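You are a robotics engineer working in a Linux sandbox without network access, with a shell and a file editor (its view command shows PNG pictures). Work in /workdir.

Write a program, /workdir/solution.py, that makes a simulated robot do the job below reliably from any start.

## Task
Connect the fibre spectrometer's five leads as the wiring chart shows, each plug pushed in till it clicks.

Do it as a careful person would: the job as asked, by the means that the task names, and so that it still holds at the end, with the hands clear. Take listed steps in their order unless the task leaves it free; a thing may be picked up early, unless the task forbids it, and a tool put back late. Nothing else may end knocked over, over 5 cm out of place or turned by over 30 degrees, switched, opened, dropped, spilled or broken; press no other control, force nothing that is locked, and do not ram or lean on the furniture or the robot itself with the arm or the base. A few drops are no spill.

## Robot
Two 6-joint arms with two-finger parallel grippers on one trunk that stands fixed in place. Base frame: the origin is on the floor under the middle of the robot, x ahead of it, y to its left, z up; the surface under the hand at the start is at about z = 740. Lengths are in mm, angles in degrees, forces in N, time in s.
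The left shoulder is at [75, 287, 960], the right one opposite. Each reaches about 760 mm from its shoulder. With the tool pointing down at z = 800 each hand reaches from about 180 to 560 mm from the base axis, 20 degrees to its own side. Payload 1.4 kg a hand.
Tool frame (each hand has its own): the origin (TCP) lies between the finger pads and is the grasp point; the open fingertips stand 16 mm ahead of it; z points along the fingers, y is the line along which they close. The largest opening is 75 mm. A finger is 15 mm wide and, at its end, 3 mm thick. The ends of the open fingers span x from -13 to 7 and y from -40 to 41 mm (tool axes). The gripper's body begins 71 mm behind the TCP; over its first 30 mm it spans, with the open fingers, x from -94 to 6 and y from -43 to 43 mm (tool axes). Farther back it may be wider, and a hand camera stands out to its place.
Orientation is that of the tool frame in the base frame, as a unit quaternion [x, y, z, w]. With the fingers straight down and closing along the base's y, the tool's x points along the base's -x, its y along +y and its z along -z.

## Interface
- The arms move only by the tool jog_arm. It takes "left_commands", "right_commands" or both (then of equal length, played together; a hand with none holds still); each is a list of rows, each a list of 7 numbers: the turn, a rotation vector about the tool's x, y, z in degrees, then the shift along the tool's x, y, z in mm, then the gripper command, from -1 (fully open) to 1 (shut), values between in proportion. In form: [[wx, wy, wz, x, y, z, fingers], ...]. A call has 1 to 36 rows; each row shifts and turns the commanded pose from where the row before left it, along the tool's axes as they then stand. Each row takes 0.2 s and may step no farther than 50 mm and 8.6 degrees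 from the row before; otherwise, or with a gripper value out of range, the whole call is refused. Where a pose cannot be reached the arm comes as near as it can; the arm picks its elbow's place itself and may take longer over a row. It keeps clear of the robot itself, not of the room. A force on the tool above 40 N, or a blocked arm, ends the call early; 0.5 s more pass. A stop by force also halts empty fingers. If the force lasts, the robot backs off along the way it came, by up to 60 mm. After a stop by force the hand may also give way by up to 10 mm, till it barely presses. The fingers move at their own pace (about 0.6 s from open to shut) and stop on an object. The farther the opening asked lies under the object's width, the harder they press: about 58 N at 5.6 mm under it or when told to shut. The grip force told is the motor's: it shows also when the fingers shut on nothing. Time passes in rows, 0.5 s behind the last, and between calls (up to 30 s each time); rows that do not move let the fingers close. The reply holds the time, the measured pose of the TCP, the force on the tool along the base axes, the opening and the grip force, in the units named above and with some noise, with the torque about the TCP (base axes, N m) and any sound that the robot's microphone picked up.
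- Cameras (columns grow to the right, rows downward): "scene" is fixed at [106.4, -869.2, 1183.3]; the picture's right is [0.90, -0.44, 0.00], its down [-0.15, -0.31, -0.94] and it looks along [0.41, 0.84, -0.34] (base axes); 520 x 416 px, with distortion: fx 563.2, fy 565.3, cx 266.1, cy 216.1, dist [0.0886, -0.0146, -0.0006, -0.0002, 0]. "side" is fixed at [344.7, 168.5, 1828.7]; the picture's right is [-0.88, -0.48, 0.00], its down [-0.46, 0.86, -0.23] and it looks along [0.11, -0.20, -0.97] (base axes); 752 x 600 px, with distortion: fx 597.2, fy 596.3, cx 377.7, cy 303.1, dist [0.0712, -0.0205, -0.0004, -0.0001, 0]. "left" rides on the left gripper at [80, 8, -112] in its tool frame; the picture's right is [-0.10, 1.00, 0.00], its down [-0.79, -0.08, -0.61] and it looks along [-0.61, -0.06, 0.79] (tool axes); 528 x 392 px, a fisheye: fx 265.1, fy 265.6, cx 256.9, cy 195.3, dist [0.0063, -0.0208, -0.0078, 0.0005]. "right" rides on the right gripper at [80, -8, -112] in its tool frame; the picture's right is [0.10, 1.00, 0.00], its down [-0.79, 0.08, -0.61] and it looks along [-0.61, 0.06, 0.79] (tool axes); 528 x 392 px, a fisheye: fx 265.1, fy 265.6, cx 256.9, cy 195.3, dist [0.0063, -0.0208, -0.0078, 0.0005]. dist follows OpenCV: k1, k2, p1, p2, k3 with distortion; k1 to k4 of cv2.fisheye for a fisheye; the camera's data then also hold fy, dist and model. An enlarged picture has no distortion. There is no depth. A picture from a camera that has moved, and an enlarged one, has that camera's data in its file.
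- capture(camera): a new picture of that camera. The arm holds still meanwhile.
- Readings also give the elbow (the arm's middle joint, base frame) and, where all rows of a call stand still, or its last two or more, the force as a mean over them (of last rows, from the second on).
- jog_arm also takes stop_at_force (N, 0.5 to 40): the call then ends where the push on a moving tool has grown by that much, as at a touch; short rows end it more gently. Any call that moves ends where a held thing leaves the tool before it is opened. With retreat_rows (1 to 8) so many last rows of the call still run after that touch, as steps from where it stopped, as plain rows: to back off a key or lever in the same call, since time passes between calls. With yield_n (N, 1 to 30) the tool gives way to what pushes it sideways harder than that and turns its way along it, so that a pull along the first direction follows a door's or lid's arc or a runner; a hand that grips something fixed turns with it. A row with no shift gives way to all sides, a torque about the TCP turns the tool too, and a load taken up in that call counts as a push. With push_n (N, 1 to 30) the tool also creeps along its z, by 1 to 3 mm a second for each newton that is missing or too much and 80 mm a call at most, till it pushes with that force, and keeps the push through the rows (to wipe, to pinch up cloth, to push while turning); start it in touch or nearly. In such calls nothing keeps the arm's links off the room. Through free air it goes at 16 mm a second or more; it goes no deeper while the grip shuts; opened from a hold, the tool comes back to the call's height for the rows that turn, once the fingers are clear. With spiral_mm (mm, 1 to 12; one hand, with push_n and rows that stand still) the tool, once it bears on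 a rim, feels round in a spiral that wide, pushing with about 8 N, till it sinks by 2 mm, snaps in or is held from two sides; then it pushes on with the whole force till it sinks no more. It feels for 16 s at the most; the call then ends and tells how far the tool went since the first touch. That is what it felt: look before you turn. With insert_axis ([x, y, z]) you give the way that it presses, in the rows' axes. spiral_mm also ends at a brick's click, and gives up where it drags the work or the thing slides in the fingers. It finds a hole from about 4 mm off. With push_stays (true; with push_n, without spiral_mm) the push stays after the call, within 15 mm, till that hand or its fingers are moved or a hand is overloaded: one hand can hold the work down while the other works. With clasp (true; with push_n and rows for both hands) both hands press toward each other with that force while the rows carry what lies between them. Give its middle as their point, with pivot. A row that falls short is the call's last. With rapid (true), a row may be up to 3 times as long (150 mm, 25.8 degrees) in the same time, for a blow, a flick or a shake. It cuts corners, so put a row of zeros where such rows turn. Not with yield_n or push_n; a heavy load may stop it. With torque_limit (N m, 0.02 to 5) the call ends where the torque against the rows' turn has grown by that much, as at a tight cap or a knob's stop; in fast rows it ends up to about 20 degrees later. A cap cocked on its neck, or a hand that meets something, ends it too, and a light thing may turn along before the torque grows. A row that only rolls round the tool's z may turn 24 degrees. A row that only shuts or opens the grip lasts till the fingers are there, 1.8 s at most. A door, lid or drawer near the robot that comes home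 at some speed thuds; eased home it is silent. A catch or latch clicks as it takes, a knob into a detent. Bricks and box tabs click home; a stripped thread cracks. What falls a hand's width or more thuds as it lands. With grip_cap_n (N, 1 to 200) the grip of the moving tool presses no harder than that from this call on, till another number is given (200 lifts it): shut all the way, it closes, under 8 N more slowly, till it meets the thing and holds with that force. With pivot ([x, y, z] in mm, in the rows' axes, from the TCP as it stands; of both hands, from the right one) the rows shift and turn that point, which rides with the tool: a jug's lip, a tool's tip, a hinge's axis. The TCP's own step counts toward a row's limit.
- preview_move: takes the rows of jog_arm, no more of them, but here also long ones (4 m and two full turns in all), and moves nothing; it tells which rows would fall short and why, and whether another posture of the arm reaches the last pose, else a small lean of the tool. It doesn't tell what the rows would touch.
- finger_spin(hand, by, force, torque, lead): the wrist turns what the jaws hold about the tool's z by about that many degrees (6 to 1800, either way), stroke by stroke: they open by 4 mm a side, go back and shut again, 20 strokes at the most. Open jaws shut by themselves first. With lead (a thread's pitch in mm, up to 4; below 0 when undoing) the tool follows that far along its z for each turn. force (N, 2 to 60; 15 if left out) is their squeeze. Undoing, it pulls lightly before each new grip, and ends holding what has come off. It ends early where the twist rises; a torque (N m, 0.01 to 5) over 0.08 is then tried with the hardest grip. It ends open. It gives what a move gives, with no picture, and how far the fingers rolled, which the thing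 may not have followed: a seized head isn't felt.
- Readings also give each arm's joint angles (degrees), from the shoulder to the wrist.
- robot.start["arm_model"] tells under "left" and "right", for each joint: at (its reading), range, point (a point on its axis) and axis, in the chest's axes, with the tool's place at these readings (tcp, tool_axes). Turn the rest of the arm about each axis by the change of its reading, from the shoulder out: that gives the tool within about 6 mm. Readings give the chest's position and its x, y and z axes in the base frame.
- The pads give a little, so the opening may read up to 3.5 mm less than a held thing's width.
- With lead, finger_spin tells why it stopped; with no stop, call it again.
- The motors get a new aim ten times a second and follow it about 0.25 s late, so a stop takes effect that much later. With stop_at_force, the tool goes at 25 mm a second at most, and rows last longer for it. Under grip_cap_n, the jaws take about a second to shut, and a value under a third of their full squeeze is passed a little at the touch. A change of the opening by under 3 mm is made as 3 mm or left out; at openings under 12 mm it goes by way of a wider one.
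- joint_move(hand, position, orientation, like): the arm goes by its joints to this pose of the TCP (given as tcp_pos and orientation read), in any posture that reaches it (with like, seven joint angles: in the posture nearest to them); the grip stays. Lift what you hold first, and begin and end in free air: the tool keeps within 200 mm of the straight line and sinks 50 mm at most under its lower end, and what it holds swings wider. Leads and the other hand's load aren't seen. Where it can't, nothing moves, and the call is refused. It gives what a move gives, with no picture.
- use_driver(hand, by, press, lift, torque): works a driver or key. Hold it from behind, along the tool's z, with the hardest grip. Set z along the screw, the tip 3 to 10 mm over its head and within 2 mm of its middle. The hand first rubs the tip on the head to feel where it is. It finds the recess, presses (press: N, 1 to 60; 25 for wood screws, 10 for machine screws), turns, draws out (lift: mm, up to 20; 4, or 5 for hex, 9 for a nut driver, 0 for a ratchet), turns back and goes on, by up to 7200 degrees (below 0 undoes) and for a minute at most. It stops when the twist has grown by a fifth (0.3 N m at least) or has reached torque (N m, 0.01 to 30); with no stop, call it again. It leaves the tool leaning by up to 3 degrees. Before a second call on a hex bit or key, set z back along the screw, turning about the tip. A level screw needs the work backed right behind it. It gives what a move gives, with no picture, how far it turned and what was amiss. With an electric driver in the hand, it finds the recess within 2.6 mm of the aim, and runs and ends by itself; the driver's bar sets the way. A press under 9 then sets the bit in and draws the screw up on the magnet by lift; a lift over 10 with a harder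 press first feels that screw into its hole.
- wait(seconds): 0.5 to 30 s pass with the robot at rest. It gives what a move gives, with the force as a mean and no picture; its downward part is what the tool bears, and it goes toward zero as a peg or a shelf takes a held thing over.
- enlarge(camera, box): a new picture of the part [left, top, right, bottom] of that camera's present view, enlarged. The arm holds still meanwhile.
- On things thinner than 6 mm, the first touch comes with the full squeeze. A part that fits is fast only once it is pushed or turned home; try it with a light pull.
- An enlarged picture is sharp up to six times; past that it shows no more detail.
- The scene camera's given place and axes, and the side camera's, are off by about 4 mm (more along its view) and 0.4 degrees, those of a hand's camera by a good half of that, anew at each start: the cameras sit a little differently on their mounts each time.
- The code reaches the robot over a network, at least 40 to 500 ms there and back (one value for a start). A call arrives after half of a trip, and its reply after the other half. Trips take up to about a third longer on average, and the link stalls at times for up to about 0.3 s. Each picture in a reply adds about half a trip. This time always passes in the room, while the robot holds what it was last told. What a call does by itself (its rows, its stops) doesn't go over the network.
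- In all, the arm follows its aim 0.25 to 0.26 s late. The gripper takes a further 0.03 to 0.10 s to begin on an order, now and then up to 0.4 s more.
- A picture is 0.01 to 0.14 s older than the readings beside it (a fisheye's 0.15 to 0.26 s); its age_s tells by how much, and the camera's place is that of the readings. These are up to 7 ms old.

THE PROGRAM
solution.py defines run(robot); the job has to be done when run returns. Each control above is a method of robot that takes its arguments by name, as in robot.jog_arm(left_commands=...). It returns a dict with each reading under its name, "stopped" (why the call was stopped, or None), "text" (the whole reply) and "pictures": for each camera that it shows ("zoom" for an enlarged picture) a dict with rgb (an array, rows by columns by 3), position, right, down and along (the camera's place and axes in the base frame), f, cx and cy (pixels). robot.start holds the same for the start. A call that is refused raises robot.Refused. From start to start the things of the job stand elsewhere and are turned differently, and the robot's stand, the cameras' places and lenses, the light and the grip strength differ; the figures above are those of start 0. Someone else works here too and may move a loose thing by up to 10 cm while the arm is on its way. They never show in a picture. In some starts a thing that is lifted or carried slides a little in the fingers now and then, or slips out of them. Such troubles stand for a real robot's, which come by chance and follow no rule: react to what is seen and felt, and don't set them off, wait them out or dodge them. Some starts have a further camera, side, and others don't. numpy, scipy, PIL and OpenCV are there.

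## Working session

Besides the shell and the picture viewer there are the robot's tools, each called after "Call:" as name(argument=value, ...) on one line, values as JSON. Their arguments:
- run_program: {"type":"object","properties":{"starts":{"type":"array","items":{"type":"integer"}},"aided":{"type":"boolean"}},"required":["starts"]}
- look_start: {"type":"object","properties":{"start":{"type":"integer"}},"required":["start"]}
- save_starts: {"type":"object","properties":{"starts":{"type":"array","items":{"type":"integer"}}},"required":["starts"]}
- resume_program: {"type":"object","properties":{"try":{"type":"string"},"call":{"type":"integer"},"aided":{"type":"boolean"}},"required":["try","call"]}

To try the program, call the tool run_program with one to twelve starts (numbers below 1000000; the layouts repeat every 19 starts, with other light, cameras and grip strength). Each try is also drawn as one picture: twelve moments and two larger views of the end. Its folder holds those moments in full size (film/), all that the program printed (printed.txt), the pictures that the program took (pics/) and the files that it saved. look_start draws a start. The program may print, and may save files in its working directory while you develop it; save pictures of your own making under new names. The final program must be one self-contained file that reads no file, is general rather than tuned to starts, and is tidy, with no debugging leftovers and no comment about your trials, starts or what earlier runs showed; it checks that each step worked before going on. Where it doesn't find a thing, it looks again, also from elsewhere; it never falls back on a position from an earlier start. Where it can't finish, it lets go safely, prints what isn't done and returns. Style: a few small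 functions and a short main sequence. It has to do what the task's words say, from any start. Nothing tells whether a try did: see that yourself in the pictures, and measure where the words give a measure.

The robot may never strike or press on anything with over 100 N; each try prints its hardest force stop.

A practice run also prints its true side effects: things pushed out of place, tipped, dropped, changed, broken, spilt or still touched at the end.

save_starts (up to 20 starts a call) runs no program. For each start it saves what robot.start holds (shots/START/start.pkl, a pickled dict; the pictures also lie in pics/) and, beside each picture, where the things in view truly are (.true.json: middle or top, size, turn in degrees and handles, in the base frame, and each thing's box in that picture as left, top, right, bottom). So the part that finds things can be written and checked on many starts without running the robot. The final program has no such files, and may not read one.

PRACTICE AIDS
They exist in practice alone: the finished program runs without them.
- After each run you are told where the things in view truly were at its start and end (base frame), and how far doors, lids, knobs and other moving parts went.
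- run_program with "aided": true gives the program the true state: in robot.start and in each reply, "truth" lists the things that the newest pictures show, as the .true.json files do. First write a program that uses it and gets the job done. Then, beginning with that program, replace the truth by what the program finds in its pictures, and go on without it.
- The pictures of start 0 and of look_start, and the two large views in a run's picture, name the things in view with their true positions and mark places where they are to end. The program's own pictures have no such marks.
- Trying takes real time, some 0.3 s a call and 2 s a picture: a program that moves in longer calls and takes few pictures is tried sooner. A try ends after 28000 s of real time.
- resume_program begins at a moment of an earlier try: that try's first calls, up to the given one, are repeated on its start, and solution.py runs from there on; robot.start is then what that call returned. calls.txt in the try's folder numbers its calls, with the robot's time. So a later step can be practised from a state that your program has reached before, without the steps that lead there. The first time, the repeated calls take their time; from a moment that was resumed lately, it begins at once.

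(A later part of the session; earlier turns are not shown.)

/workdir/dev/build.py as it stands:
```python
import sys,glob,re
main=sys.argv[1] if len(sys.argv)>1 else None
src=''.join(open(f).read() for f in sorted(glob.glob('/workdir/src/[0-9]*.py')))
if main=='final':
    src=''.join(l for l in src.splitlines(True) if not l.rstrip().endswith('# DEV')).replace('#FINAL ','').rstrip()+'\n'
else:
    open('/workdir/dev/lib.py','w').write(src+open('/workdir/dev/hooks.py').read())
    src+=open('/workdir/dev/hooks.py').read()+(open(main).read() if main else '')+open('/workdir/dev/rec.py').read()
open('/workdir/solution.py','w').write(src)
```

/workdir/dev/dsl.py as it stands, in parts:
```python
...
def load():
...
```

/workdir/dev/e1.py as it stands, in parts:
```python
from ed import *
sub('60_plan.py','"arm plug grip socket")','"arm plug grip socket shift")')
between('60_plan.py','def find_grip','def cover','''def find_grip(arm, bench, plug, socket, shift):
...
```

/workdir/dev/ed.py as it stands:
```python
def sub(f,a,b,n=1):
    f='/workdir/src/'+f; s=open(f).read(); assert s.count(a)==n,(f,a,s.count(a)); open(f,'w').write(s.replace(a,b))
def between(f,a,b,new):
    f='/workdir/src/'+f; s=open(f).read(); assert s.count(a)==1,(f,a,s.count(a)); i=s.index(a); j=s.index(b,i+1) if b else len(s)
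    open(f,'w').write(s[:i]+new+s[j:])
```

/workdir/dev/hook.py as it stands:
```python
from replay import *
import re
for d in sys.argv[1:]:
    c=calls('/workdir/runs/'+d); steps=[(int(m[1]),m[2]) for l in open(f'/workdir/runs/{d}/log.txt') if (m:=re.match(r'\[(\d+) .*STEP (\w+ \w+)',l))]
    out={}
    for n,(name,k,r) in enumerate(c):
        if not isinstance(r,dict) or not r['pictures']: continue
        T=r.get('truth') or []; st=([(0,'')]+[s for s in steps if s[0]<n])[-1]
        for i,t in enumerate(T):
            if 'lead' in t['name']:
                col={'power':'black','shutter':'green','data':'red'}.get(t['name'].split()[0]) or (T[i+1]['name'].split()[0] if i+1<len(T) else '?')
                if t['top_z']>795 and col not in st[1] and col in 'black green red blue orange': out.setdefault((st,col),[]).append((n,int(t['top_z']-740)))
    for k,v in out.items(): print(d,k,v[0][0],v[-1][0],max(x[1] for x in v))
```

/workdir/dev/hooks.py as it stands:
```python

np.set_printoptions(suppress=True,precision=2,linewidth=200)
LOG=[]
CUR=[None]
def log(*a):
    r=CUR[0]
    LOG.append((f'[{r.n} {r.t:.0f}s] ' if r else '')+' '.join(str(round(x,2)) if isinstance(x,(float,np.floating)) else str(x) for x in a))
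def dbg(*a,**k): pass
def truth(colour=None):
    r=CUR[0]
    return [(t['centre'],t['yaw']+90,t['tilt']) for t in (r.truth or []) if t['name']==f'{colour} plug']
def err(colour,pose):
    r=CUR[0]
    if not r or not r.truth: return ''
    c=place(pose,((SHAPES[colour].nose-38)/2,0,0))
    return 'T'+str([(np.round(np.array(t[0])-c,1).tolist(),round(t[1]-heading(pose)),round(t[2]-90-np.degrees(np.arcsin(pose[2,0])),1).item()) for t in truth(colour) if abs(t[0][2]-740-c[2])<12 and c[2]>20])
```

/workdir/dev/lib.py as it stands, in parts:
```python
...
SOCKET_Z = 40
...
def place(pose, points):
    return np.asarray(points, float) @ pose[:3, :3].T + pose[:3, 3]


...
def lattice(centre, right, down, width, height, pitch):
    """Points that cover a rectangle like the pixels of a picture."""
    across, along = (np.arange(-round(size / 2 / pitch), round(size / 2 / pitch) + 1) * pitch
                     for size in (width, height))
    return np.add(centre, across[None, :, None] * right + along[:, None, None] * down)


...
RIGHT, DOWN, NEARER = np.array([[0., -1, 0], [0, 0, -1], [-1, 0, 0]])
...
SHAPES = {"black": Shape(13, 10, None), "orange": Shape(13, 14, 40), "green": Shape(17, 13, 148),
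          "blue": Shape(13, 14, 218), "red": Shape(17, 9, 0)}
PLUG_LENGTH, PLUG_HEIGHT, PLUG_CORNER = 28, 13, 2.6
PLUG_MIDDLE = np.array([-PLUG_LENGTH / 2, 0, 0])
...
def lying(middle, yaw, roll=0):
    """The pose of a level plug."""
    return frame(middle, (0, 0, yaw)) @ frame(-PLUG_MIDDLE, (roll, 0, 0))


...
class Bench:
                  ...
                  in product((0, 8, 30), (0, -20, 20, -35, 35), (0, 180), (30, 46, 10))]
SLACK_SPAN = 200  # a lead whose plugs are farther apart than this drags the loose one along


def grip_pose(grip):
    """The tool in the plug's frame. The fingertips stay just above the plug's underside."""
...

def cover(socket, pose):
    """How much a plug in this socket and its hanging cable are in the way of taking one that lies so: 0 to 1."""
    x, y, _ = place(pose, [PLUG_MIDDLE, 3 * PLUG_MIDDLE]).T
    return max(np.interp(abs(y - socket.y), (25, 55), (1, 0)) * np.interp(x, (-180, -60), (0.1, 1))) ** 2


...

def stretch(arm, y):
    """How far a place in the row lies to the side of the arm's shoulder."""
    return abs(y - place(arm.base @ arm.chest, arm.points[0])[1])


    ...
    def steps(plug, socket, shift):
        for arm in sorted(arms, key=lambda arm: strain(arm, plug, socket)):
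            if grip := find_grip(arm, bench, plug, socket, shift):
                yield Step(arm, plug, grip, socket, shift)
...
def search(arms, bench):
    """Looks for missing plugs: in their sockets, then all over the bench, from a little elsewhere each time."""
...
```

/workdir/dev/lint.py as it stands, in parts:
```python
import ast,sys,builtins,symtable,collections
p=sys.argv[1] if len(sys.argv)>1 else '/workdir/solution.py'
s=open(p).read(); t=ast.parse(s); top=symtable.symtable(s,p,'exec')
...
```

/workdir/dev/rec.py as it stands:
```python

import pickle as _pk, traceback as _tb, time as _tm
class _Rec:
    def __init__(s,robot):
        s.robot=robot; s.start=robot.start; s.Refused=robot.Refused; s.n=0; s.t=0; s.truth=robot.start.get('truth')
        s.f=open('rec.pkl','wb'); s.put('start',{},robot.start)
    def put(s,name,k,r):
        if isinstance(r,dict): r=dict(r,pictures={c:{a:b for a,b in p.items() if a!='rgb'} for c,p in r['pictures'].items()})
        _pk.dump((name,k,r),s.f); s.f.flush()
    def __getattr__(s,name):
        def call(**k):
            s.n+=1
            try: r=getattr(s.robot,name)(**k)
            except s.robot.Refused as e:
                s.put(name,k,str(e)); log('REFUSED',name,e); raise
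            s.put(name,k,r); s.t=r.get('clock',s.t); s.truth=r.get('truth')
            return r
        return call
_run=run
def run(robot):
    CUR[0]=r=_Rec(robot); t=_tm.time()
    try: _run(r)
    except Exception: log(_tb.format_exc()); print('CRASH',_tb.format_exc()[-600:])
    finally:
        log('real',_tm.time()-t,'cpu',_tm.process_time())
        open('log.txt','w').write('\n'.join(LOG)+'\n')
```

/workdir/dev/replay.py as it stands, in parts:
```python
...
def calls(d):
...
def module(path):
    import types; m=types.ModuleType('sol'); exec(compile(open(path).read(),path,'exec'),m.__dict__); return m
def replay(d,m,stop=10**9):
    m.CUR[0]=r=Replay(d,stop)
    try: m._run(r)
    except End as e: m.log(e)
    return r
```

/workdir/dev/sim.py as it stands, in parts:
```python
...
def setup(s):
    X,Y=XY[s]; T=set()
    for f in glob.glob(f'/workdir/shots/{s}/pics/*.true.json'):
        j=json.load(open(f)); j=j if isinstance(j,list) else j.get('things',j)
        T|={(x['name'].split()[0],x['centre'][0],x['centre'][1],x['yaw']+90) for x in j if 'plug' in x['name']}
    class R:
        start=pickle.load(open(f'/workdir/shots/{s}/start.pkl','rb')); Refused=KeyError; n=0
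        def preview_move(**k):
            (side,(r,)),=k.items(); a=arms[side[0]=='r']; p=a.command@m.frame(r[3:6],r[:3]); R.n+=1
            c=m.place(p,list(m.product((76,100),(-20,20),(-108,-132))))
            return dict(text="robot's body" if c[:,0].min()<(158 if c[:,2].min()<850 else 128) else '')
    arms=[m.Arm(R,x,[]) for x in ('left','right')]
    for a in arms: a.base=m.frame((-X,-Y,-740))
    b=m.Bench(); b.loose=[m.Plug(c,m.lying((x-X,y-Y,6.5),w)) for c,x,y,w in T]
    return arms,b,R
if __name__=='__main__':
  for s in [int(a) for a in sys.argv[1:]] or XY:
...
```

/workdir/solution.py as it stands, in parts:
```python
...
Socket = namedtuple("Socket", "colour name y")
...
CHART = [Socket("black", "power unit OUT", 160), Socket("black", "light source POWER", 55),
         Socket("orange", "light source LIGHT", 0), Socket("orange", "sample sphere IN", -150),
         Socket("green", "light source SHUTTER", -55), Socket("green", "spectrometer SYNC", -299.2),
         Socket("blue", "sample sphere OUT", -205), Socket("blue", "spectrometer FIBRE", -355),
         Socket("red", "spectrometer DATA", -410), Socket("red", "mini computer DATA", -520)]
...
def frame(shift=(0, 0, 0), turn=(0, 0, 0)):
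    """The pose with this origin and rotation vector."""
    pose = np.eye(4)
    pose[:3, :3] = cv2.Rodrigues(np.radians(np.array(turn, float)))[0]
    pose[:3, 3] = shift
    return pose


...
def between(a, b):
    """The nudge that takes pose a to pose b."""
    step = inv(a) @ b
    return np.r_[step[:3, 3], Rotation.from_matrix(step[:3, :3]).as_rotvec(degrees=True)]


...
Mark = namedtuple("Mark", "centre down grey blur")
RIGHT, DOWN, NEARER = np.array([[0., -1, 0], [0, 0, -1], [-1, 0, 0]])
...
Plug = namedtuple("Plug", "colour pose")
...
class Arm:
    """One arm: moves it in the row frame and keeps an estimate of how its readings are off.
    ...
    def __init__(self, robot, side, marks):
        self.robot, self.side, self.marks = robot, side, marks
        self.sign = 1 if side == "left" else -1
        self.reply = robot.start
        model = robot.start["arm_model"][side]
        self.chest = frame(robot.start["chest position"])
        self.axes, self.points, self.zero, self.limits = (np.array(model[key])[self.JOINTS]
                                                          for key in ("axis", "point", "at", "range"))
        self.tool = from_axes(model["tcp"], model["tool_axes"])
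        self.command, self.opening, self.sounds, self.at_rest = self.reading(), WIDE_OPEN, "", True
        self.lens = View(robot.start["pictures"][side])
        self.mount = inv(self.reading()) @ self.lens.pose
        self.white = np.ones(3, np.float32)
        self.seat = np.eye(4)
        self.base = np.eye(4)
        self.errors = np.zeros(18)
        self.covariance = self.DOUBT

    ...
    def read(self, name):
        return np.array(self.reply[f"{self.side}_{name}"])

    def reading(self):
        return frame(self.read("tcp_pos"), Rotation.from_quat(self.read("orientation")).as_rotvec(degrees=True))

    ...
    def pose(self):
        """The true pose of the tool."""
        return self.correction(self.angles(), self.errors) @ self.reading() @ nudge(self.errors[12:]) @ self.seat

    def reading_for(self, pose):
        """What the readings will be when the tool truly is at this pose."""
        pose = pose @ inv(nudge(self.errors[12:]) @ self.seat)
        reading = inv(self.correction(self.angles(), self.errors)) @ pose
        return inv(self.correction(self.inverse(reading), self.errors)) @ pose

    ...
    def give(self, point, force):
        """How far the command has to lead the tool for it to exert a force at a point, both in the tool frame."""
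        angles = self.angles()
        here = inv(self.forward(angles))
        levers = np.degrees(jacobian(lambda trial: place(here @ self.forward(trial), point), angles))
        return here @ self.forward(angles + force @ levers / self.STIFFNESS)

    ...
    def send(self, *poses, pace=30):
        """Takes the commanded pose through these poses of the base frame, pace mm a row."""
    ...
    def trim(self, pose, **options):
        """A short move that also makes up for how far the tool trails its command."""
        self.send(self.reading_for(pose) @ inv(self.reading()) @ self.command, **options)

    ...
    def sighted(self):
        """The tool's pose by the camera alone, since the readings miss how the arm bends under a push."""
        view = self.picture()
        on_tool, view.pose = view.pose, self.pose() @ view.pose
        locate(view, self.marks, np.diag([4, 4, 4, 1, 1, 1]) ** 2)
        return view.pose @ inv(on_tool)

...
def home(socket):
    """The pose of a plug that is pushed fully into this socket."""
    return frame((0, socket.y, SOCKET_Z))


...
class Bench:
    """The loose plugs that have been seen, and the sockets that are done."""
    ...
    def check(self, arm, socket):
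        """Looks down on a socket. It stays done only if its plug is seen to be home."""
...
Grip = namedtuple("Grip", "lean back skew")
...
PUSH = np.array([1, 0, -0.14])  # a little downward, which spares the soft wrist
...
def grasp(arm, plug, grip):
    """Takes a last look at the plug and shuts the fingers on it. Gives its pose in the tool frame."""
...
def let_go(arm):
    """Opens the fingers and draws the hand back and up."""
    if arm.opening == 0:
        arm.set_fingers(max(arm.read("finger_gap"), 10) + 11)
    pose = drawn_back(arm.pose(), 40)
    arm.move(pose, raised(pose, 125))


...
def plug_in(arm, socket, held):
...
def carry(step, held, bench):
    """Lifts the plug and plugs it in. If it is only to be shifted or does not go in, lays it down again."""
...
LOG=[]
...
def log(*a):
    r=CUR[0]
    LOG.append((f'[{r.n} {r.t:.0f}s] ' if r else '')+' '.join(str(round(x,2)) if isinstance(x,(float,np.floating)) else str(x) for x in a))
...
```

```bash
cd /workdir/dev; cat > carry.py <<'E'
# carry.py RUN CALL body.py : experiment that starts with the state which RUN had at CALL
from replay import *
import base64,zlib,subprocess
d='/workdir/runs/'+sys.argv[1]; m=module(d+'/solution.py'); arms=[]; benches=[]
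for cls,keep in ((m.Arm,arms),(m.Bench,benches)):
    def init(s,*a,_i=cls.__init__,_k=keep): _i(s,*a); _k.append(s)
    cls.__init__=init
r=replay(d,m,int(sys.argv[2])+1); print(m.LOG[-2:]); b=benches[0]
S=dict(model=r.start['arm_model'],marks=[tuple(k) for k in arms[0].marks],done=[tuple(s) for s in b.done],loose=[tuple(p) for p in b.loose],
       arms=[{k:getattr(a,k) for k in 'white seat base errors covariance command opening'.split()} for a in arms])
open('/tmp/x_carry.py','w').write('''
def carried(robot):
    import pickle,zlib,base64
    S=pickle.loads(zlib.decompress(base64.b64decode(%r)))
    st=dict(robot.wait(seconds=0.5)); st['arm_model']=S['model']
    st['pictures']={s:robot.capture(camera=s)['pictures'][s] for s in ('left','right')}; robot.start=st
    marks,bench=[Mark(*k) for k in S['marks']],Bench()
    arms=[Arm(robot,side,marks) for side in ('left','right')]
    for a,s in zip(arms,S['arms']): a.__dict__.update(s)
    bench.done={Socket(*s) for s in S['done']}; bench.loose=[Plug(*p) for p in S['loose']]
    return arms,bench
'''%base64.b64encode(zlib.compress(pickle.dumps(S)))+open(sys.argv[3]).read())
subprocess.run(['python3','/workdir/dev/build.py','/tmp/x_carry.py'])
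E
cat > x_pull.py <<'E'
def run(robot):
    arms,bench=carried(robot); arm=arms[0]
    for socket in (CHART[2],CHART[3]):
        plug=Plug('orange',home(socket)); arm.sounds=''
        held=grasp(arm,plug,Grip(50,0,0)); trail=inv(arm.reading()) @ arm.command
        for force in list(range(0,-30,-2)):
            arm.send(arm.reading_for(home(socket) @ inv(held)) @ trail @ arm.give(held[:3, 3], held[:3, :3] @ PUSH * force),pace=10)
            off = between(home(socket), arm.sighted() @ held)
            log('P',force,off,arm.read('mean force'),arm.sounds)
            if off[0]<-5: break
        arm.send(arm.reading_for(home(socket) @ frame((off[0],0,0)) @ inv(held)) @ trail,pace=10); arm.sounds=''
        arm.trim(frame(40 * NEARER) @ arm.pose(), pace=8)
        plug_in(arm,socket,held)
        let_go(arm); bench.check(arm,socket)
E
python3 carry.py 017_start5 416 x_pull.py && python3 lint.py
```

```text
["[416 668s] STEP left orange [-14.07   0.15  40.  ] -0.25 Grip(lean=60, back=-3, skew=0) Socket(colour='orange', name='light source LIGHT', y=0)", '[418 668s] end']
unused []
```

Call:
resume_program(try="017_start5", call=416)

```text
start 5: the program ran to its end; ended at 875 s after 133 calls; force stops 0; side effects: none; picture: runs/020_start5/film.png
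truly, at the start (base frame, mm): power lead middle [286.0, 291.0, 742.0]; black plug middle [351.0, 400.0, 746.0], turned -53.0 degrees; black plug middle [409.0, 323.0, 746.0], turned -53.0 degrees; fibre lead middle [377.0, 286.0, 743.0]; orange plug middle [490.0, 333.0, 746.0], turned -84.0 degrees; orange plug middle [499.0, 237.0, 746.0], turned -84.0 degrees; shutter lead middle [377.0, 49.0, 743.0]; green plug middle [484.0, 122.0, 746.0], turned -78.0 degrees; green plug middle [504.0, 28.0, 746.0], turned -78.0 degrees; fibre lead middle [403.0, -123.0, 743.0]; blue plug middle [524.0, -78.0, 746.0], turned -91.0 degrees; blue plug middle [522.0, -174.0, 746.0], turned -91.0 degrees; data lead middle [353.0, -276.0, 743.0]; red plug middle [447.0, -191.0, 746.0], turned -70.0 degrees; red plug middle [480.0, -281.0, 746.0], turned -70.0 degrees
truly, at the end (base frame, mm): power lead middle [371.0, 275.0, 748.0]; black plug middle [351.0, 401.0, 746.0], turned -37.0 degrees; black plug middle [539.0, 290.0, 780.0], turned -90.0 degrees; fibre lead middle [429.0, 173.0, 758.0]; orange plug middle [542.0, 235.0, 780.0], turned -90.0 degrees; orange plug middle [543.0, 85.0, 780.0], turned -90.0 degrees; shutter lead middle [409.0, 102.0, 749.0]; green plug middle [542.0, 180.0, 780.0], turned -90.0 degrees; green plug middle [505.0, 28.0, 746.0], turned -83.0 degrees; fibre lead middle [416.0, -93.0, 751.0]; blue plug middle [524.0, -77.0, 746.0], turned -99.0 degrees; blue plug middle [542.0, -120.0, 780.0], turned -89.0 degrees; data lead middle [425.0, -235.0, 758.0]; red plug middle [540.0, -175.0, 780.0], turned -90.0 degrees; red plug middle [539.0, -285.0, 780.0], turned -90.0 degrees; wiring chart middle [836.0, 59.0, 916.0], turned -91.0 degrees
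```

```bash
cd /workdir; cut -c1-130 runs/020_start5/log.txt
```

```text
[5 677s] resync [-20.61   2.1  -33.36   0.08  -0.32   0.16]
[10 685s] grasp [ 0.94 -1.03  1.22 -0.03 -0.25 -0.21] 12.2 [-1.59  0.36  1.78]
[12 687s] P 0 [-0.45  0.13 -0.86  0.33  0.24  0.15] [ 0.93  0.28 -2.84] 
[14 690s] P -2 [-0.47  0.17 -0.85  0.19  0.05  0.18] [ 7.23 -0.74 -0.04] 
[16 692s] P -4 [-0.5   0.22 -0.83 -0.03  0.11  0.01] [ 7.32 -0.4  -0.45] 
[18 695s] P -6 [-0.49  0.21 -0.8  -0.01  0.24  0.08] [ 8.98 -0.25  0.19] 
[20 698s] P -8 [-0.52  0.21 -0.8  -0.11  0.18 -0.  ] [11.24 -0.11  0.15] 
[22 700s] P -10 [-0.57  0.23 -0.78 -0.2   0.3  -0.12] [ 9.31 -0.5  -0.06] 
[24 703s] P -12 [-0.61  0.23 -0.81 -0.24  0.15 -0.13] [14.24 -0.25 -0.01] 
[26 705s] P -14 [-0.65  0.22 -0.75 -0.12  0.52 -0.06] [14.31 -1.06 -0.07] 
[28 708s] P -16 [-0.81  0.21 -0.75 -0.17  0.55  0.02] [14.48 -0.59  0.19] 
[30 711s] P -18 [-1.54  0.23 -0.71  0.05  0.81 -0.07] [14.28 -1.04 -0.2 ] 
[32 714s] P -20 [-2.34  0.19 -0.67  0.01  0.99  0.06] [15.74 -0.29  0.2 ] 
[34 716s] P -22 [-6.36  0.29 -0.56 -0.04  1.54 -0.24] [12.19 -0.55  3.29] 
[35 720s] !! pop None
[38 726s] hand [ 1.2  -0.08  0.94 -0.1  -0.17 -0.03] 0.75 11.9 
[49 744s] F 0 [-12.41   0.08   0.59   0.01  -0.17   0.15] [-1.32  0.05  0.79] 1 
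[51 747s] F 3 [-11.28   0.25   0.3   -0.17   0.3   -0.12] [-1.72  0.02 -2.18] 11 
[53 750s] F 6 [-9.04  0.21  0.17 -0.04  0.04 -0.14] [-4.27  0.52 -0.57] 21 
[55 752s] F 9 [-7.07  0.21  0.21 -0.34  0.11 -0.21] [-5.84 -0.22 -2.07] 31 
[57 755s] F 12 [-4.59  0.16  0.17 -0.05  0.12 -0.07] [-11.92   0.95   0.46] 42 
[59 758s] F 15 [-3.8   0.15  0.23  0.    0.41 -0.04] [-15.41   0.62   0.64] 53 
[61 761s] F 18 [-2.26  0.15  0.21 -0.3   0.35 -0.05] [-15.7    0.32   0.6 ] 63 
[62 764s] !! snap None
[63 764s] F 21 [ 0.07  0.15  0.16 -0.28  0.08 -0.12] [-15.78   0.42  -1.42] 74 
[64 768s] eased [ 3.3  -1.13 -3.17]
[70 776s] check light source LIGHT [-0.5   0.12  0.   -0.02  0.03 -0.29] 1.0
[77 790s] grasp [ 0.86 -0.82  0.57 -0.03 -0.29 -0.02] 12.2 [-1.26  0.51  1.79]
[79 791s] P 0 [ 0.08 -0.27 -0.44  0.11 -0.14 -0.05] [-0.11  0.04 -0.14] 
[81 794s] P -2 [ 0.07 -0.24 -0.41  0.09  0.06 -0.07] [ 0.98 -0.86  0.57] 
[83 797s] P -4 [ 0.07 -0.23 -0.39  0.06  0.19 -0.02] [1.28 0.2  0.49] 
[85 799s] P -6 [ 0.05 -0.22 -0.37  0.07  0.35 -0.04] [1.7  0.6  2.13] 
[87 802s] P -8 [ 0.04 -0.22 -0.41 -0.11  0.15 -0.1 ] [ 5.09 -0.93  1.23] 
[89 805s] P -10 [ 0.02 -0.21 -0.39 -0.09  0.28 -0.07] [6.16 0.56 1.22] 
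[91 807s] P -12 [-0.   -0.22 -0.42 -0.02  0.17 -0.04] [8.71 0.26 1.53] 
[93 810s] P -14 [-0.05 -0.21 -0.45 -0.03  0.03 -0.15] [ 9.39 -0.1   2.03] 
[95 812s] P -16 [-0.38 -0.24 -0.4   0.21  0.5  -0.01] [9.63 0.98 3.65] 
[97 815s] P -18 [-1.39 -0.28 -0.45  0.48  0.23  0.11] [11.34  0.57  3.55] 
[99 818s] P -20 [-3.28 -0.2  -0.37  0.57  0.63 -0.32] [10.18  0.64  4.72] 
[101 821s] P -22 [-3.65 -0.17 -0.33  0.78  0.98 -0.39] [10.64  0.82  6.49] 
[103 823s] P -24 [-5.52  0.04 -0.16  1.02  1.45 -0.9 ] [8.46 1.76 9.23] 
[105 830s] !! pop None
[107 833s] hand [-0.05  0.02  0.47 -0.01 -0.29  0.05] 0.76 11.9 
[118 850s] F 0 [-11.34  -0.21   0.03  -0.14   0.09   0.01] [-1.52  0.37  1.12] 2 
[120 853s] F 3 [-9.25 -0.18  0.02 -0.16  0.07 -0.12] [-5.07  0.24  0.53] 10 
[122 856s] F 6 [-6.07 -0.21 -0.02 -0.25 -0.13 -0.11] [-6.97  0.68  0.68] 19 
[124 859s] F 9 [-3.65 -0.27 -0.   -0.05 -0.01  0.06] [-12.8    1.53   3.11] 29 
[125 862s] !! snap None
[126 862s] F 12 [ 0.03 -0.25 -0.02 -0.08 -0.09  0.2 ] [-12.38   0.77   1.69] 37 
[127 865s] eased [-2.39 -0.32  3.03]
[133 873s] check sample sphere IN [-0.13 -0.23 -0.01 -0.02 -0.1  -0.1 ] 0.98
[133 873s] real 311.65 cpu 13.59
```

```bash
cd /workdir/dev; cp -r ../src ../src_v3; cat > hz.py <<'E'
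import re,glob,subprocess,numpy as np
from lib import *
from scipy.spatial.distance import cdist
MATE={a:b for a in CHART for b in CHART if a!=b and a.colour==b.colour}
def leg(near,far):
    reach=320-norm(far[:3,3]-near[:3,3])/3
    corners=[place(p,b*NEARER) for p,b in ((near,0),(near,reach),(far,reach),(far,0))]
    t=np.linspace(0,.6,40)
    return np.stack([(1-t)**3,3*t*(1-t)**2,3*t*t*(1-t),t**3],-1)@corners
def hind(pose,socket,near,far):
    backs=np.arange(0,210,10)
    gaps=cdist(place(pose,np.outer(backs,NEARER))[:,:2],leg(near,far)[:,:2]).min(1)
    across=(near[1,3]-pose[1,3])*(near[1,3]-socket.y)<0
    return max(np.interp(gaps,(20,55),(1,0))*np.interp(backs,(50,120),(1,0)))**2, across and gaps.min()<12, backs[gaps.argmin()], gaps[:6].min()
for d in sorted(glob.glob('/workdir/runs/01[578]_*')):
    L=open(d+'/log.txt').read().splitlines(); steps=[]
    hooks={int(re.search(r'\(\((\d+),',l)[1]):l.split("'")[3]+l.split()[-1] for l in subprocess.run(['python3','hook.py',d.split('/')[-1]],capture_output=True,text=True).stdout.splitlines()}
    for l in L:
        if m:=re.match(r"\[(\d+) .*STEP \w+ (\w+) \[(.*?)\] (\S+) Grip.*?\) (None|Socket.*name='(.*?)')",l):
            steps.append(dict(n=int(m[1]),c=m[2],p=np.array(m[3].split(),float),h=float(m[4]),s=next((s for s in CHART if s.name==m[6]),None),ev=[]))
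        elif steps:
            for k in ('snap','FAILED','resync','stopped',' hand '):
                if k in l: steps[-1]['ev'].append(k.strip())
    done=set()
    for i,s in enumerate(steps):
        if s['s'] and s['p'][2]<20:
            pose=lying(s['p'],s['h']); out=[]
            for S in done-{s['s']}:
                nx=[t for t in steps[i:] if t['c']==S.colour]
                far=home(MATE[S]) if MATE[S] in done or not nx else lying(nx[0]['p'],nx[0]['h'])
                h=hind(pose,s['s'],home(S),far)
                if h[0]>.15 or h[1]: out.append(f"{S.colour}{S.y:.0f}:{h[0]:.2f}{' TWIST@%d'%h[2] if h[1] else ''} g{h[3]:.0f}")
            odd=s['ev']!=['hand','snap']
            if out or s['n'] in hooks: print(d[-11:],s['n'],s['c'],s['p'][:2].round(),round(s['h']),'->',s['s'].y,out,'HOOK '+hooks[s['n']] if s['n'] in hooks else '',' '.join(s['ev'])[:50] if odd else '')
        if s['s'] and ('snap' in s['ev'] or s['p'][2]>20): done.add(s['s'])
E
python3 hz.py
```

```text
/015_start1 360 blue [ -79. -300.] 12 -> -205 ['green-299:1.00 g3']  
/015_start1 517 green [-178. -314.] -65 -> -55 ['green-299:0.65 TWIST@100 g28', 'blue-205:1.00 TWIST@70 g10', 'blue-355:1.00 g1']  
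015_start10 378 black [-37. 116.] 37 -> 55 ['black160:0.33 g35']  
015_start10 443 red [-111. -464.] 53 -> -410 ['red-520:0.31 g40']  
015_start10 507 green [ -40. -191.] -20 -> -299.2 ['orange-150:0.40 g33']  
015_start10 550 blue [-109. -278.] 2 -> -205 ['green-299:1.00 g3']  
/015_start3 295 green [ -81. -236.] 7 -> -299.2 ['blue-355:0.33 g47'] HOOK blue67 
/015_start3 336 blue [ -78. -351.] -76 -> -205 ['green-299:0.73 TWIST@80 g28', 'blue-355:1.00 TWIST@20 g2']  
/015_start3 591 black [-96. 171.] 50 -> 55 ['black160:1.00 TWIST@40 g3']  
/015_start4 449 green [-60. -96.] 15 -> -55 ['orange-150:0.32 g37']  
/015_start7 230 blue [ -11. -456.] -26 -> -355 ['red-410:0.48 TWIST@120 g31']  
/015_start7 461 orange [-147.  -69.] 6 -> -150 ['green-55:0.95 g21']  
/015_start7 506 orange [-155.   26.] 38 -> 0 ['black55:0.42 g32']  
017_start11 580 green [-146. -291.] -87 -> -299.2 ['blue-205:0.73 g26', 'blue-355:0.65 g27']  
017_start15 684 green [-110. -100.] 32 -> -55 ['orange-150:1.00 g11']  hand hand snap
017_start16 193 orange [-164.  -50.] -7 -> -150 ['orange0:0.17 g40']  
017_start16 520 green [-156. -298.] -84 -> -299.2 ['blue-205:0.73 g26', 'blue-355:1.00 g17']  
/017_start2 234 green [ -69. -100.] 0 -> -55 ['orange-150:0.26 g38'] HOOK orange66 
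/017_start2 336 blue [ -73. -331.] 16 -> -355 [] HOOK red93 hand snap stopped
/017_start2 425 blue [-100. -239.] 13 -> -205 ['green-299:1.00 g11'] HOOK green76 
/017_start5 326 green [ -72. -113.] 13 -> -55 ['orange-150:1.00 g19'] HOOK orange74 
/017_start5 371 orange [-65.  93.] 47 -> 0 ['black55:1.00 TWIST@70 g16']  hand
/017_start5 544 blue [-110. -279.] 2 -> -205 ['green-299:1.00 g2']  
/017_start6 162 black [-175.  115.] -13 -> 55 ['black160:0.24 g38']  hand FAILED
/017_start6 453 green [-101. -140.] 19 -> -55 ['orange-150:1.00 g2'] HOOK orange82 
/017_start6 542 blue [ -82. -303.] 2 -> -205 ['green-299:1.00 TWIST@0 g11']  stopped FAILED
/017_start6 572 blue [ -77. -304.] 2 -> -205 ['green-299:1.00 TWIST@0 g10']  
/017_start6 624 black [-112.  165.] 5 -> 55 ['black160:1.00 TWIST@120 g4']  
018_start19 152 red [ -47. -421.] -7 -> -410 [] HOOK blue56 
018_start19 387 orange [-147.   45.] 2 -> 0 ['black55:1.00 g19'] HOOK black68 
018_start19 436 orange [-156.  -62.] 1 -> -150 ['green-55:1.00 g11']  hand stopped hand resync
018_start19 598 green [ -49. -214.] -4 -> -299.2 ['blue-205:1.00 g2'] HOOK blue76 
018_start20 461 green [-183. -301.] -25 -> -299.2 ['blue-205:1.00 g1', 'blue-355:1.00 g1']  
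018_start20 509 green [-145. -213.] -13 -> -55 ['blue-205:1.00 TWIST@0 g5'] HOOK blue79 hand resync stopped resync FAILED
018_start20 541 green [ -77. -125.] 21 -> -55 ['orange-150:1.00 g4']  FAILED
018_start20 568 green [ -77. -125.] 21 -> -55 ['orange-150:1.00 g4']  FAILED
018_start20 596 green [ -77. -124.] 21 -> -55 ['orange-150:1.00 g4']  FAILED
018_start20 609 green [ -77. -124.] 21 -> -55 ['orange-150:1.00 g4']  FAILED
018_start20 688 green [ -77. -124.] 21 -> -55 ['orange-150:1.00 g4']  FAILED
018_start20 716 green [ -77. -124.] 21 -> -55 ['orange-150:1.00 g4']  FAILED
018_start21 149 blue [ -73. -331.] 16 -> -355 [] HOOK red96 
018_start21 244 blue [-100. -238.] 13 -> -205 ['green-299:0.33 g38'] HOOK green58 
018_start21 585 red [-181. -457.] -76 -> -520 ['red-410:0.15 g53']  
018_start22 426 blue [-104. -291.] -48 -> -205 ['blue-355:0.17 g40']  
018_start22 471 green [ -67. -254.] -32 -> -299.2 ['blue-205:0.87 g22']  
018_start28 335 red [-168. -326.] 44 -> -410 ['blue-355:1.00 TWIST@40 g3']  
018_start28 456 green [-179. -249.] -16 -> -299.2 ['blue-205:1.00 g1', 'blue-355:1.00 g14'] HOOK blue58 
018_start28 569 orange [-137. -103.] -17 -> -150 ['green-55:1.00 g1']  
018_start29 344 black [-37. 116.] 37 -> 55 ['black160:0.33 g35']  
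018_start29 447 blue [-100. -237.] 3 -> -205 ['green-55:0.23 g45', 'green-299:1.00 g16'] HOOK green82 
018_start29 530 orange [-111.   82.] 32 -> 0 ['black55:1.00 TWIST@40 g4']  
018_start31 370 blue [-116. -415.] -35 -> -355 ['red-410:1.00 TWIST@10 g2'] HOOK red82 
018_start31 412 green [ -86. -239.] -2 -> -299.2 ['blue-205:1.00 g18'] HOOK blue68 
018_start31 519 orange [-119. -115.] -23 -> -150 ['green-55:1.00 g4'] HOOK green71 hand hand hand FAILED
018_start31 546 orange [ -96. -111.] -4 -> -150 ['green-55:1.00 g13'] HOOK green87 hand resync hand resync hand resync hand hand resy
018_start31 643 orange [ -94. -133.] -12 -> -150 ['green-299:0.26 g45', 'green-55:0.73 g27'] HOOK green74 
018_start32 376 black [-134.  160.] 10 -> 55 ['black160:1.00 TWIST@70 g3']  
018_start32 495 green [-137. -285.] -70 -> -299.2 ['blue-205:0.87 g22', 'blue-355:0.23 g38']  
018_start32 587 orange [-98. 102.] 46 -> 0 ['black55:1.00 TWIST@60 g13'] HOOK black87 hand hand
018_start33 401 green [ -87. -201.] 24 -> -299.2 [] HOOK blue61 
018_start33 456 green [-122. -110.] 29 -> -55 ['orange-150:1.00 g4']  
018_start36 293 black [-168.  151.] -20 -> 55 ['black160:1.00 g11']  
018_start36 389 orange [-186.   46.] 37 -> 0 ['black55:0.95 g21']  
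018_start36 434 orange [-146.  -15.] 54 -> -150 ['orange0:1.00 g3', 'green-55:0.92 TWIST@80 g21']  
018_start36 539 blue [-100. -236.] 8 -> -205 ['green-55:0.16 g46', 'green-299:1.00 g14'] HOOK green76 
018_start37 428 green [-154. -224.] -22 -> -299.2 ['blue-205:1.00 g2'] HOOK blue58 
018_start37 480 orange [-157. -136.] -14 -> -150 ['green-55:1.00 g5', 'green-299:1.00 g9'] HOOK green66 hand hand hand FAILED
018_start37 519 orange [-134. -141.] 4 -> -150 ['green-55:1.00 g3', 'green-299:1.00 g3'] HOOK green79 hand hand hand FAILED
018_start37 554 orange [-128. -145.] 1 -> -150 ['green-55:1.00 g9', 'green-299:1.00 g9'] HOOK green83 
018_start46 363 orange [-135.   60.] 13 -> 0 ['black55:1.00 TWIST@0 g1'] HOOK black79 hand hand
018_start46 526 orange [-117. -115.] -13 -> -150 ['green-55:0.41 g35']  
018_start46 642 blue [-100. -246.] 5 -> -205 ['green-299:1.00 g9'] HOOK green80 
```

```bash
cd /workdir/dev; cat > /tmp/e.py <<'E'
from ed import *
between('60_plan.py','def cover(socket, pose):','def stretch(arm, y):','''def ground_plan(pose):
    """A plug's place and heading as complex numbers, and whether it is up in a socket."""
    return complex(*pose[:2, 3]), complex(*pose[:2, 0]), pose[2, 3] > SOCKET_Z / 2


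@cache
def hindrance(plug, socket, near, far):
    """How much half a lead, from its near end on, hinders taking a plug to its socket; 1 if it lies on the plug.

    It counts as much again if the plug's cable runs under it and the plug has to pass over it, for then they link.
    """
    (point, way, _), (start, start_way, hanging), (end, end_way, _) = plug, near, far
    reach, t, backs = 320 - abs(end - start) / 3, np.linspace(0, 0.55, 35), np.arange(0, 210, 10)
    cable = (1 - t) ** 2 * ((1 + 2 * t) * start - 3 * t * reach * start_way) + t ** 2 * (
        (3 - 2 * t) * end - 3 * (1 - t) * reach * end_way)
    gaps = abs((point - backs * way)[:, None] - cable).min(1)
    close = np.interp(gaps, (20, 55) if hanging else (10, 30), (1, 0)) * np.interp(backs, (50, 130), (1, 0))
    linked = (start.imag - point.imag) * (start.imag - socket.y) < 0 and gaps.min() < 10
    return close.max() ** 2 + linked * (1 if hanging else 0.3)


def trouble(places):
    """For each socket, how much its plug is hindered now, and the least hindrance in all if it goes in first.

    The places are the poses of the sockets' plugs, or None where there is no loose one.
    """
    ends = [(ground_plan(home(socket) if pose is None else pose), ground_plan(home(socket)))
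            for socket, pose in zip(CHART, places)]
    loose, cost = [i for i, pose in enumerate(places) if pose is not None], np.where(STAGES, np.inf, 0)
    for i in loose:
        cost[:, i] += (1 - STAGES[:, i ^ 1]) * max(abs(ends[i][1][0] - ends[i ^ 1][0][0]) - SLACK_SPAN, 0) / 1000
        for j in set(range(len(CHART))) - {i}:
            table = np.array([[hindrance(ends[i][0], CHART[i], near, far) for far in ends[j ^ 1]] for near in ends[j]])
            cost[:, i] += table[STAGES[:, j], STAGES[:, j ^ 1]]
    cost[-1], total, now = 0, cost, len(STAGES) - 1 - sum(2 ** i for i in loose)
    for _ in loose:
        total = cost + total.min(1)[NEXT_STAGES]
    return np.nan_to_num(cost[now], posinf=0), total[now]


def free_spots(places, socket):
    """Spots on which to lay this socket's plug down, each with the trouble that is left then; the best first."""
    i, spots = CHART.index(socket), []
    here, before = place(places[i], PLUG_MIDDLE), trouble(places)[0]
    for spot in lattice((-100, (socket.y + here[1]) / 2, PLUG_HEIGHT / 2), NEARER, RIGHT, 100, 300, 25).reshape(-1, 3):
        now, total = trouble([*places[:i], lying(spot, 0), *places[i + 1:]])
        spots.append((total.min() + sum(now - before) + 2 * before[i] + norm(spot - here) / 2000, spot))
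    return sorted(spots, key=lambda spot: spot[0])


''')
sub('60_plan.py','drags the loose one along\n','''drags the loose one along
STAGES = np.arange(2 ** len(CHART))[:, None] >> np.arange(len(CHART)) & 1  # which plugs are in, at each stage
NEXT_STAGES = np.arange(len(STAGES))[:, None] | 2 ** np.arange(len(CHART))
''')
E
python3 - < /tmp/e.py; python3 build.py; cat > sim2.py <<'E'
import json,time,glob,re,sys,numpy as np
from lib import *
from replay import calls
XY={**dict.fromkeys((0,7,17,18),(555,135)),**dict.fromkeys((1,2,3,5,9,16),(555,235)),4:(555,185),10:(555,185),12:(555,285),6:(505,285),8:(505,235),14:(505,235),11:(505,185),13:(505,135),15:(455,85)}
def layout(s):
    X,Y=XY[s]; T=set()
    for f in glob.glob(f'/workdir/shots/{s}/pics/*.true.json'):
        j=json.load(open(f)); j=j if isinstance(j,list) else j.get('things',j)
        T|={(x['name'].split()[0],x['centre'][0]-X,x['centre'][1]-Y,x['yaw']+90) for x in j if 'plug' in x['name']}
    if len(T)<10:
        d=[d for d in glob.glob('/workdir/runs/01[578]*') if int(d.split('start')[1])%19==s][0]
        for _,_,r in calls(d)[:100]: T|={(x['name'].split()[0],x['centre'][0]-X,x['centre'][1]-Y,x['yaw']+90) for x in r.get('truth') or [] if 'plug' in x['name'] and not any(t[0]==x['name'].split()[0] and abs(t[2]+Y-x['centre'][1])<9 for t in T)}
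    return sorted(T,key=lambda t:(list(SHAPES).index(t[0]),-t[2]))
if __name__=='__main__':
  for s in range(19):
    places=[lying((x,y,6.5),w) for c,x,y,w in layout(s)]; out=[]; t=time.time(); sh=[0]*10
    t0=trouble(places)[1].min()
    while any(p is not None for p in places):
        now,total=trouble(places); opts=[(total[i]+.01*now[i],i,None) for i in range(10) if places[i] is not None]
        if total.min()>.3:
            for i in range(10):
                if places[i] is not None: c,spot=free_spots(places,CHART[i])[0]; opts.append((c+.3*(1+sh[i]),i,spot))
        c,i,spot=min(opts,key=lambda o:o[0]); p=place(places[i],PLUG_MIDDLE)
        out.append('KOGBR'[i//2]+'lr'[i%2]+(f'!{now[i]:.1f}' if now[i]>.1 else '')+('' if spot is None else f'({p[0]:.0f},{p[1]:.0f})>({spot[0]:.0f},{spot[1]:.0f})'))
        places[i]=None if spot is None else lying(spot,0); sh[i]+=1
    print(s,round(t0,2),' '.join(out),round(time.time()-t))
E
python3 sim2.py
```

```text
0 2.07 Kr(-31,15)>(-50,60) Bl(-101,-283)>(-50,-169) Gl(-57,-120)>(-50,-88) Kl Rr Br Rl Gr Bl Or Ol Kr Gl 5
1 1.43 Bl!0.1(-78,-300)>(-75,-352) Ol Or Gr Gl Bl Br Rl Rr Kr Kl 3
2 2.02 Br!0.7(-71,-331)>(-150,-218) Gr(-70,-196)>(-75,-148) Gl Rr Rl Br Bl Gr Or Ol Kr Kl 4
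3 0.91 Gr(-102,-230)>(-50,-265) Rr Gl Bl Gr Br Rl Or Ol Kr Kl 3
4 0.27 Kr Kl Ol Br Rl Rr Or Gl Gr!0.1 Bl 0
5 2.12 Bl(-31,-313)>(-50,-159) Ol!0.7(-65,98)>(-125,24) Rl!0.1(-108,-426)>(-100,-443) Gr Br Rl Rr Bl Gl Or Ol Kr Kl 5
6 2.0 Bl(-80,-304)>(-75,-354) Gl(-100,-139)>(-100,-197) Gr Or Gl Ol Bl Br Kr Kl Rl Rr 4
7 1.08 Br!0.2(-7,-465)>(-100,-360) Or(-146,-69)>(-150,-34) Kr Gr Gl Bl Br Rl Rr Or Ol Kl 4
8 1.23 Bl(-70,-288)>(-100,-346) Gl Gr Bl Br Rl Rr Or!0.2 Ol Kr Kl 2
9 3.19 Bl(-93,-282)>(-75,-344) Gl(-60,-143)>(-50,-199) Rl(-174,-320)>(-75,-465) Or Ol Kr Kl Gl Gr Bl Rr Br Rl 5
10 1.56 Kr!0.2(-38,116)>(-50,236) Gr(-38,-191)>(-50,-145) Kl Gl Bl Br Gr Rl Rr Or Ol Kr 4
11 0.48 Gr(-148,-309)>(-100,-304) Or Rl Ol Kr Kl Gl Bl Gr Br Rr 3
12 1.36 Gl(-82,-143)>(-100,-199) Or Gl Ol Kr Kl Gr Bl!0.4 Br Rl Rr 7
13 0.76 Gr(-69,-177)>(-50,-138) Bl Br Rl Rr Gl Gr Or Ol Kr Kl 3
14 1.12 Or(-39,-82)>(-125,-16) Br Rl Rr Gr Bl Gl Or Ol Kr Kl 3
15 0.39 Kl Kr Ol Br Rl Rr Gr Bl Gl!0.3 Or 6
16 1.38 Bl(-54,-297)>(-150,-401) Gr Or Ol Gl Kr Kl Bl Br Rl Rr 3
17 0.98 Gr(-87,-204)>(-50,-277) Bl Gr Br Rl Rr Gl Or!0.2 Ol Kr Kl 3
18 1.88 Gr!0.4(-152,-224)>(-50,-412) Or(-173,-78)>(-150,-39) Bl Br Gr Gl Rl Rr Kr Kl Or!0.1 Ol 4
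```

```bash
cd /workdir/dev; cat > /tmp/e.py <<'E'
from ed import *
sub('60_plan.py','(20, 55) if hanging','(15, 52) if hanging')
between('60_plan.py','def free_spots(places, socket):','def stretch(arm, y):','''def free_spots(places, socket):
    """Spots on which to lay this socket's plug down, each with the trouble that is left then; the best first."""
    i, spots = CHART.index(socket), []
    here, before = place(places[i], PLUG_MIDDLE), trouble(places)[0]
    mate = place(home(CHART[i ^ 1]) if places[i ^ 1] is None else places[i ^ 1], PLUG_MIDDLE)
    for spot in lattice((-100, (socket.y + here[1]) / 2, PLUG_HEIGHT / 2), NEARER, RIGHT, 80, 240, 20).reshape(-1, 3):
        now, total = trouble([*places[:i], lying(spot, 0), *places[i + 1:]])
        crossed = (spot[1] - mate[1]) * (-1) ** i < 45
        spots.append((total.min() + sum(now - before) + 2 * before[i] + crossed + norm(spot - here) / 600
                      + max(norm(spot - mate) - SLACK_SPAN, 0) / 200, spot))
    return sorted(spots, key=lambda spot: spot[0])


''')
E
python3 - < /tmp/e.py; python3 build.py; python3 sim2.py; python3 - <<'E'
from sim2 import *
for s in range(19): print(s,' '.join(f'{c[:3]}({x:.0f},{y:.0f},{w:.0f})' for c,x,y,w in layout(s)))
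E
```

```text
0 1.75 Bl(-101,-283)>(-140,-324) Kr(-31,15)>(-60,55) Kl Gl Gr Rr Bl Ol Kr Br Rl Or!0.4 8
1 1.43 Bl!0.1(-78,-300)>(-80,-332) Ol Or Gr Gl Kr Kl Bl!0.1 Br Rl Rr 3
2 1.85 Br!0.7(-71,-331)>(-80,-283) Gr(-70,-196)>(-60,-148) Gl Bl Rr Rl Br Gr Or Ol Kr Kl 4
3 0.7 Gr(-102,-230)>(-60,-265) Rr Gl Bl Gr Br Rl Or Ol Kr Kl 2
4 0.14 Kr Kl Ol Br Rl Rr Or Gl Gr Bl 0
5 2.1 Bl(-31,-313)>(-80,-179) Ol!0.7(-65,98)>(-80,129) Rl!0.2(-108,-426)>(-100,-438) Gr Br Rl Rr Bl Gl Or Ol Kr Kl 5
6 1.79 Or(-131,-76)>(-140,-33) Bl(-80,-304)>(-120,-334) Gl Gr Bl Br Rl Rr Or Ol Kr Kl 4
7 0.8 Br!0.2(-7,-465)>(-60,-450) Or(-146,-69)>(-140,-30) Kr Gr Gl Or Ol Kl Bl Br Rl Rr 4
8 1.1 Bl(-70,-288)>(-140,-326) Gl Gr Bl Br Rl Rr Or!0.1 Ol Kr Kl 2
9 3.03 Bl(-93,-282)>(-60,-344) Or(-70,-53)>(-120,-22) Gl Gr Or Ol Kr Kl Rr Rl Bl Br!0.2 8
10 1.34 Kr!0.2(-38,116)>(-60,126) Gr(-38,-191)>(-60,-165) Gl Bl Br Rl Rr Gr Or Ol Kr Kl 4
11 0.43 Or Ol Rl Kr Kl Gl Bl Br(-98,-362)>(-140,-358) Rr Gr Br 5
12 1.24 Or(-95,-79)>(-140,-34) Gl Gr Or Ol Kr Kl Bl!0.2 Br Rl Rr 2
13 0.55 Gr(-69,-177)>(-80,-158) Gl Bl Br Rl Rr Gr Or Ol Kr Kl 2
14 1.08 Or(-39,-82)>(-140,-36) Br Rl Rr Gr Bl Gl Or Ol Kr Kl 3
15 0.37 Kl Kr Ol Br Rl Rr Gr Bl Gl!0.3 Or 5
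16 1.27 Br(-84,-388)>(-140,-352) Rl Rr Or Ol Kr Kl Gl!0.1 Bl(-54,-297)>(-60,-211) Gr Br Bl!0.1 7
17 0.71 Gr(-87,-204)>(-60,-272) Bl Gr Br Rl Rr Gl Or!0.1 Ol Kr Kl 3
18 1.71 Gr!0.4(-152,-224)>(-60,-222) Or!0.3(-173,-78)>(-140,-34) Br Rl Rr Gr Bl Gl Kr Kl Or Ol 4
0 bla(-47,110,9) bla(-31,15,9) ora(-155,34,1) ora(-155,-62,1) gre(-57,-120,5) gre(-49,-215,5) blu(-101,-283,23) blu(-65,-371,21) red(-48,-421,-7) red(-63,-515,-9)
1 bla(-51,269,7) bla(-39,174,7) ora(-54,-69,-6) ora(-65,-164,-6) gre(-146,-215,-22) gre(-182,-304,-22) blu(-78,-300,13) blu(-57,-393,13) red(-45,-488,-16) red(-71,-581,-16)
2 bla(-134,204,7) bla(-122,109,7) ora(-32,91,1) ora(-31,-5,1) gre(-70,-100,0) gre(-70,-196,0) blu(-98,-238,16) blu(-71,-331,16) red(-158,-341,-23) red(-196,-429,-23)
3 bla(-180,220,18) bla(-149,129,17) ora(-168,27,-18) ora(-205,-60,-22) gre(-143,-143,25) gre(-102,-230,25) blu(-102,-307,-15) blu(-130,-399,-16) red(-18,-449,-15) red(-42,-542,-15)
4 bla(-62,216,-32) bla(-113,135,-32) ora(-109,-55,-11) ora(-133,-150,-10) gre(-60,-94,-5) gre(-69,-189,-5) blu(-11,-251,-16) blu(-36,-344,-16) red(-29,-437,-7) red(-40,-533,-7)
5 bla(-204,165,37) bla(-146,88,37) ora(-65,98,6) ora(-56,2,6) gre(-71,-113,12) gre(-51,-207,12) blu(-31,-313,-1) blu(-33,-409,-1) red(-108,-426,20) red(-75,-516,20)
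6 bla(-149,207,-16) bla(-176,115,-16) ora(-126,20,-3) ora(-131,-76,-3) gre(-100,-139,18) gre(-70,-231,18) blu(-80,-304,21) blu(-46,-393,21) red(-53,-534,29) red(-6,-618,29)
7 bla(-50,246,-37) bla(-108,169,-37) ora(-155,27,6) ora(-146,-69,6) gre(-106,-147,-15) gre(-131,-239,-15) blu(-44,-377,23) blu(-7,-465,23) red(-72,-507,-5) red(-80,-603,-5)
8 bla(-50,188,-37) bla(-108,111,-37) ora(-133,60,13) ora(-111,-33,13) gre(-66,-130,4) gre(-59,-226,4) blu(-70,-288,3) blu(-65,-384,3) red(-124,-469,14) red(-100,-562,14)
9 bla(-83,215,-23) bla(-122,127,-23) ora(-94,40,15) ora(-70,-53,15) gre(-60,-143,-9) gre(-75,-237,-9) blu(-93,-282,9) blu(-78,-377,9) red(-174,-320,4) red(-167,-416,4)
10 bla(-97,191,38) bla(-38,116,38) ora(-112,86,16) ora(-86,-6,16) gre(-6,-101,-20) gre(-38,-191,-20) blu(-36,-268,-35) blu(-91,-347,-35) red(-131,-417,6) red(-122,-512,6)
11 bla(-121,229,39) bla(-61,154,39) ora(-96,-81,-35) ora(-151,-160,-35) gre(-144,-213,-2) gre(-148,-309,-2) blu(-89,-267,-6) blu(-98,-362,-6) red(-84,-514,28) red(-40,-599,28)
12 bla(-136,188,26) bla(-96,101,20) ora(-69,12,-11) ora(-95,-79,-16) gre(-82,-143,-2) gre(-86,-239,-2) blu(-76,-330,-24) blu(-115,-417,-24) red(-26,-495,-13) red(-48,-588,-13)
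13 bla(-88,249,-28) bla(-134,165,-28) ora(-46,89,-12) ora(-66,-5,-12) gre(-99,-86,18) gre(-69,-177,18) blu(-43,-279,-9) blu(-57,-374,-9) red(-48,-427,-11) red(-66,-521,-11)
14 bla(3,261,-23) bla(-35,173,-23) ora(-30,13,-5) ora(-39,-82,-5) gre(-122,-109,23) gre(-86,-200,24) blu(-59,-241,7) blu(-41,-336,8) red(-47,-427,-2) red(-50,-523,-2)
15 bla(-41,102,-3) bla(-46,7,-3) ora(-70,-33,18) ora(-40,-125,18) gre(-110,-99,25) gre(-66,-183,24) blu(-28,-240,2) blu(-26,-336,1) red(-63,-460,-17) red(-92,-552,-17)
16 bla(-166,199,-16) bla(-192,106,-16) ora(-145,45,-10) ora(-162,-50,-10) gre(-111,-228,-30) gre(-163,-311,-26) blu(-54,-297,-19) blu(-84,-388,-19) red(-61,-494,16) red(-35,-586,16)
17 bla(-117,234,-32) bla(-168,152,-32) ora(-184,47,37) ora(-129,-33,38) gre(-45,-117,-25) gre(-87,-204,-25) blu(-93,-310,-13) blu(-115,-403,-13) red(-23,-495,-27) red(-66,-581,-27)
18 bla(-137,225,8) bla(-124,130,8) ora(-193,16,12) ora(-173,-78,12) gre(-116,-135,-22) gre(-152,-224,-22) blu(-67,-188,-5) blu(-75,-284,-5) red(-121,-473,18) red(-92,-564,18)
```

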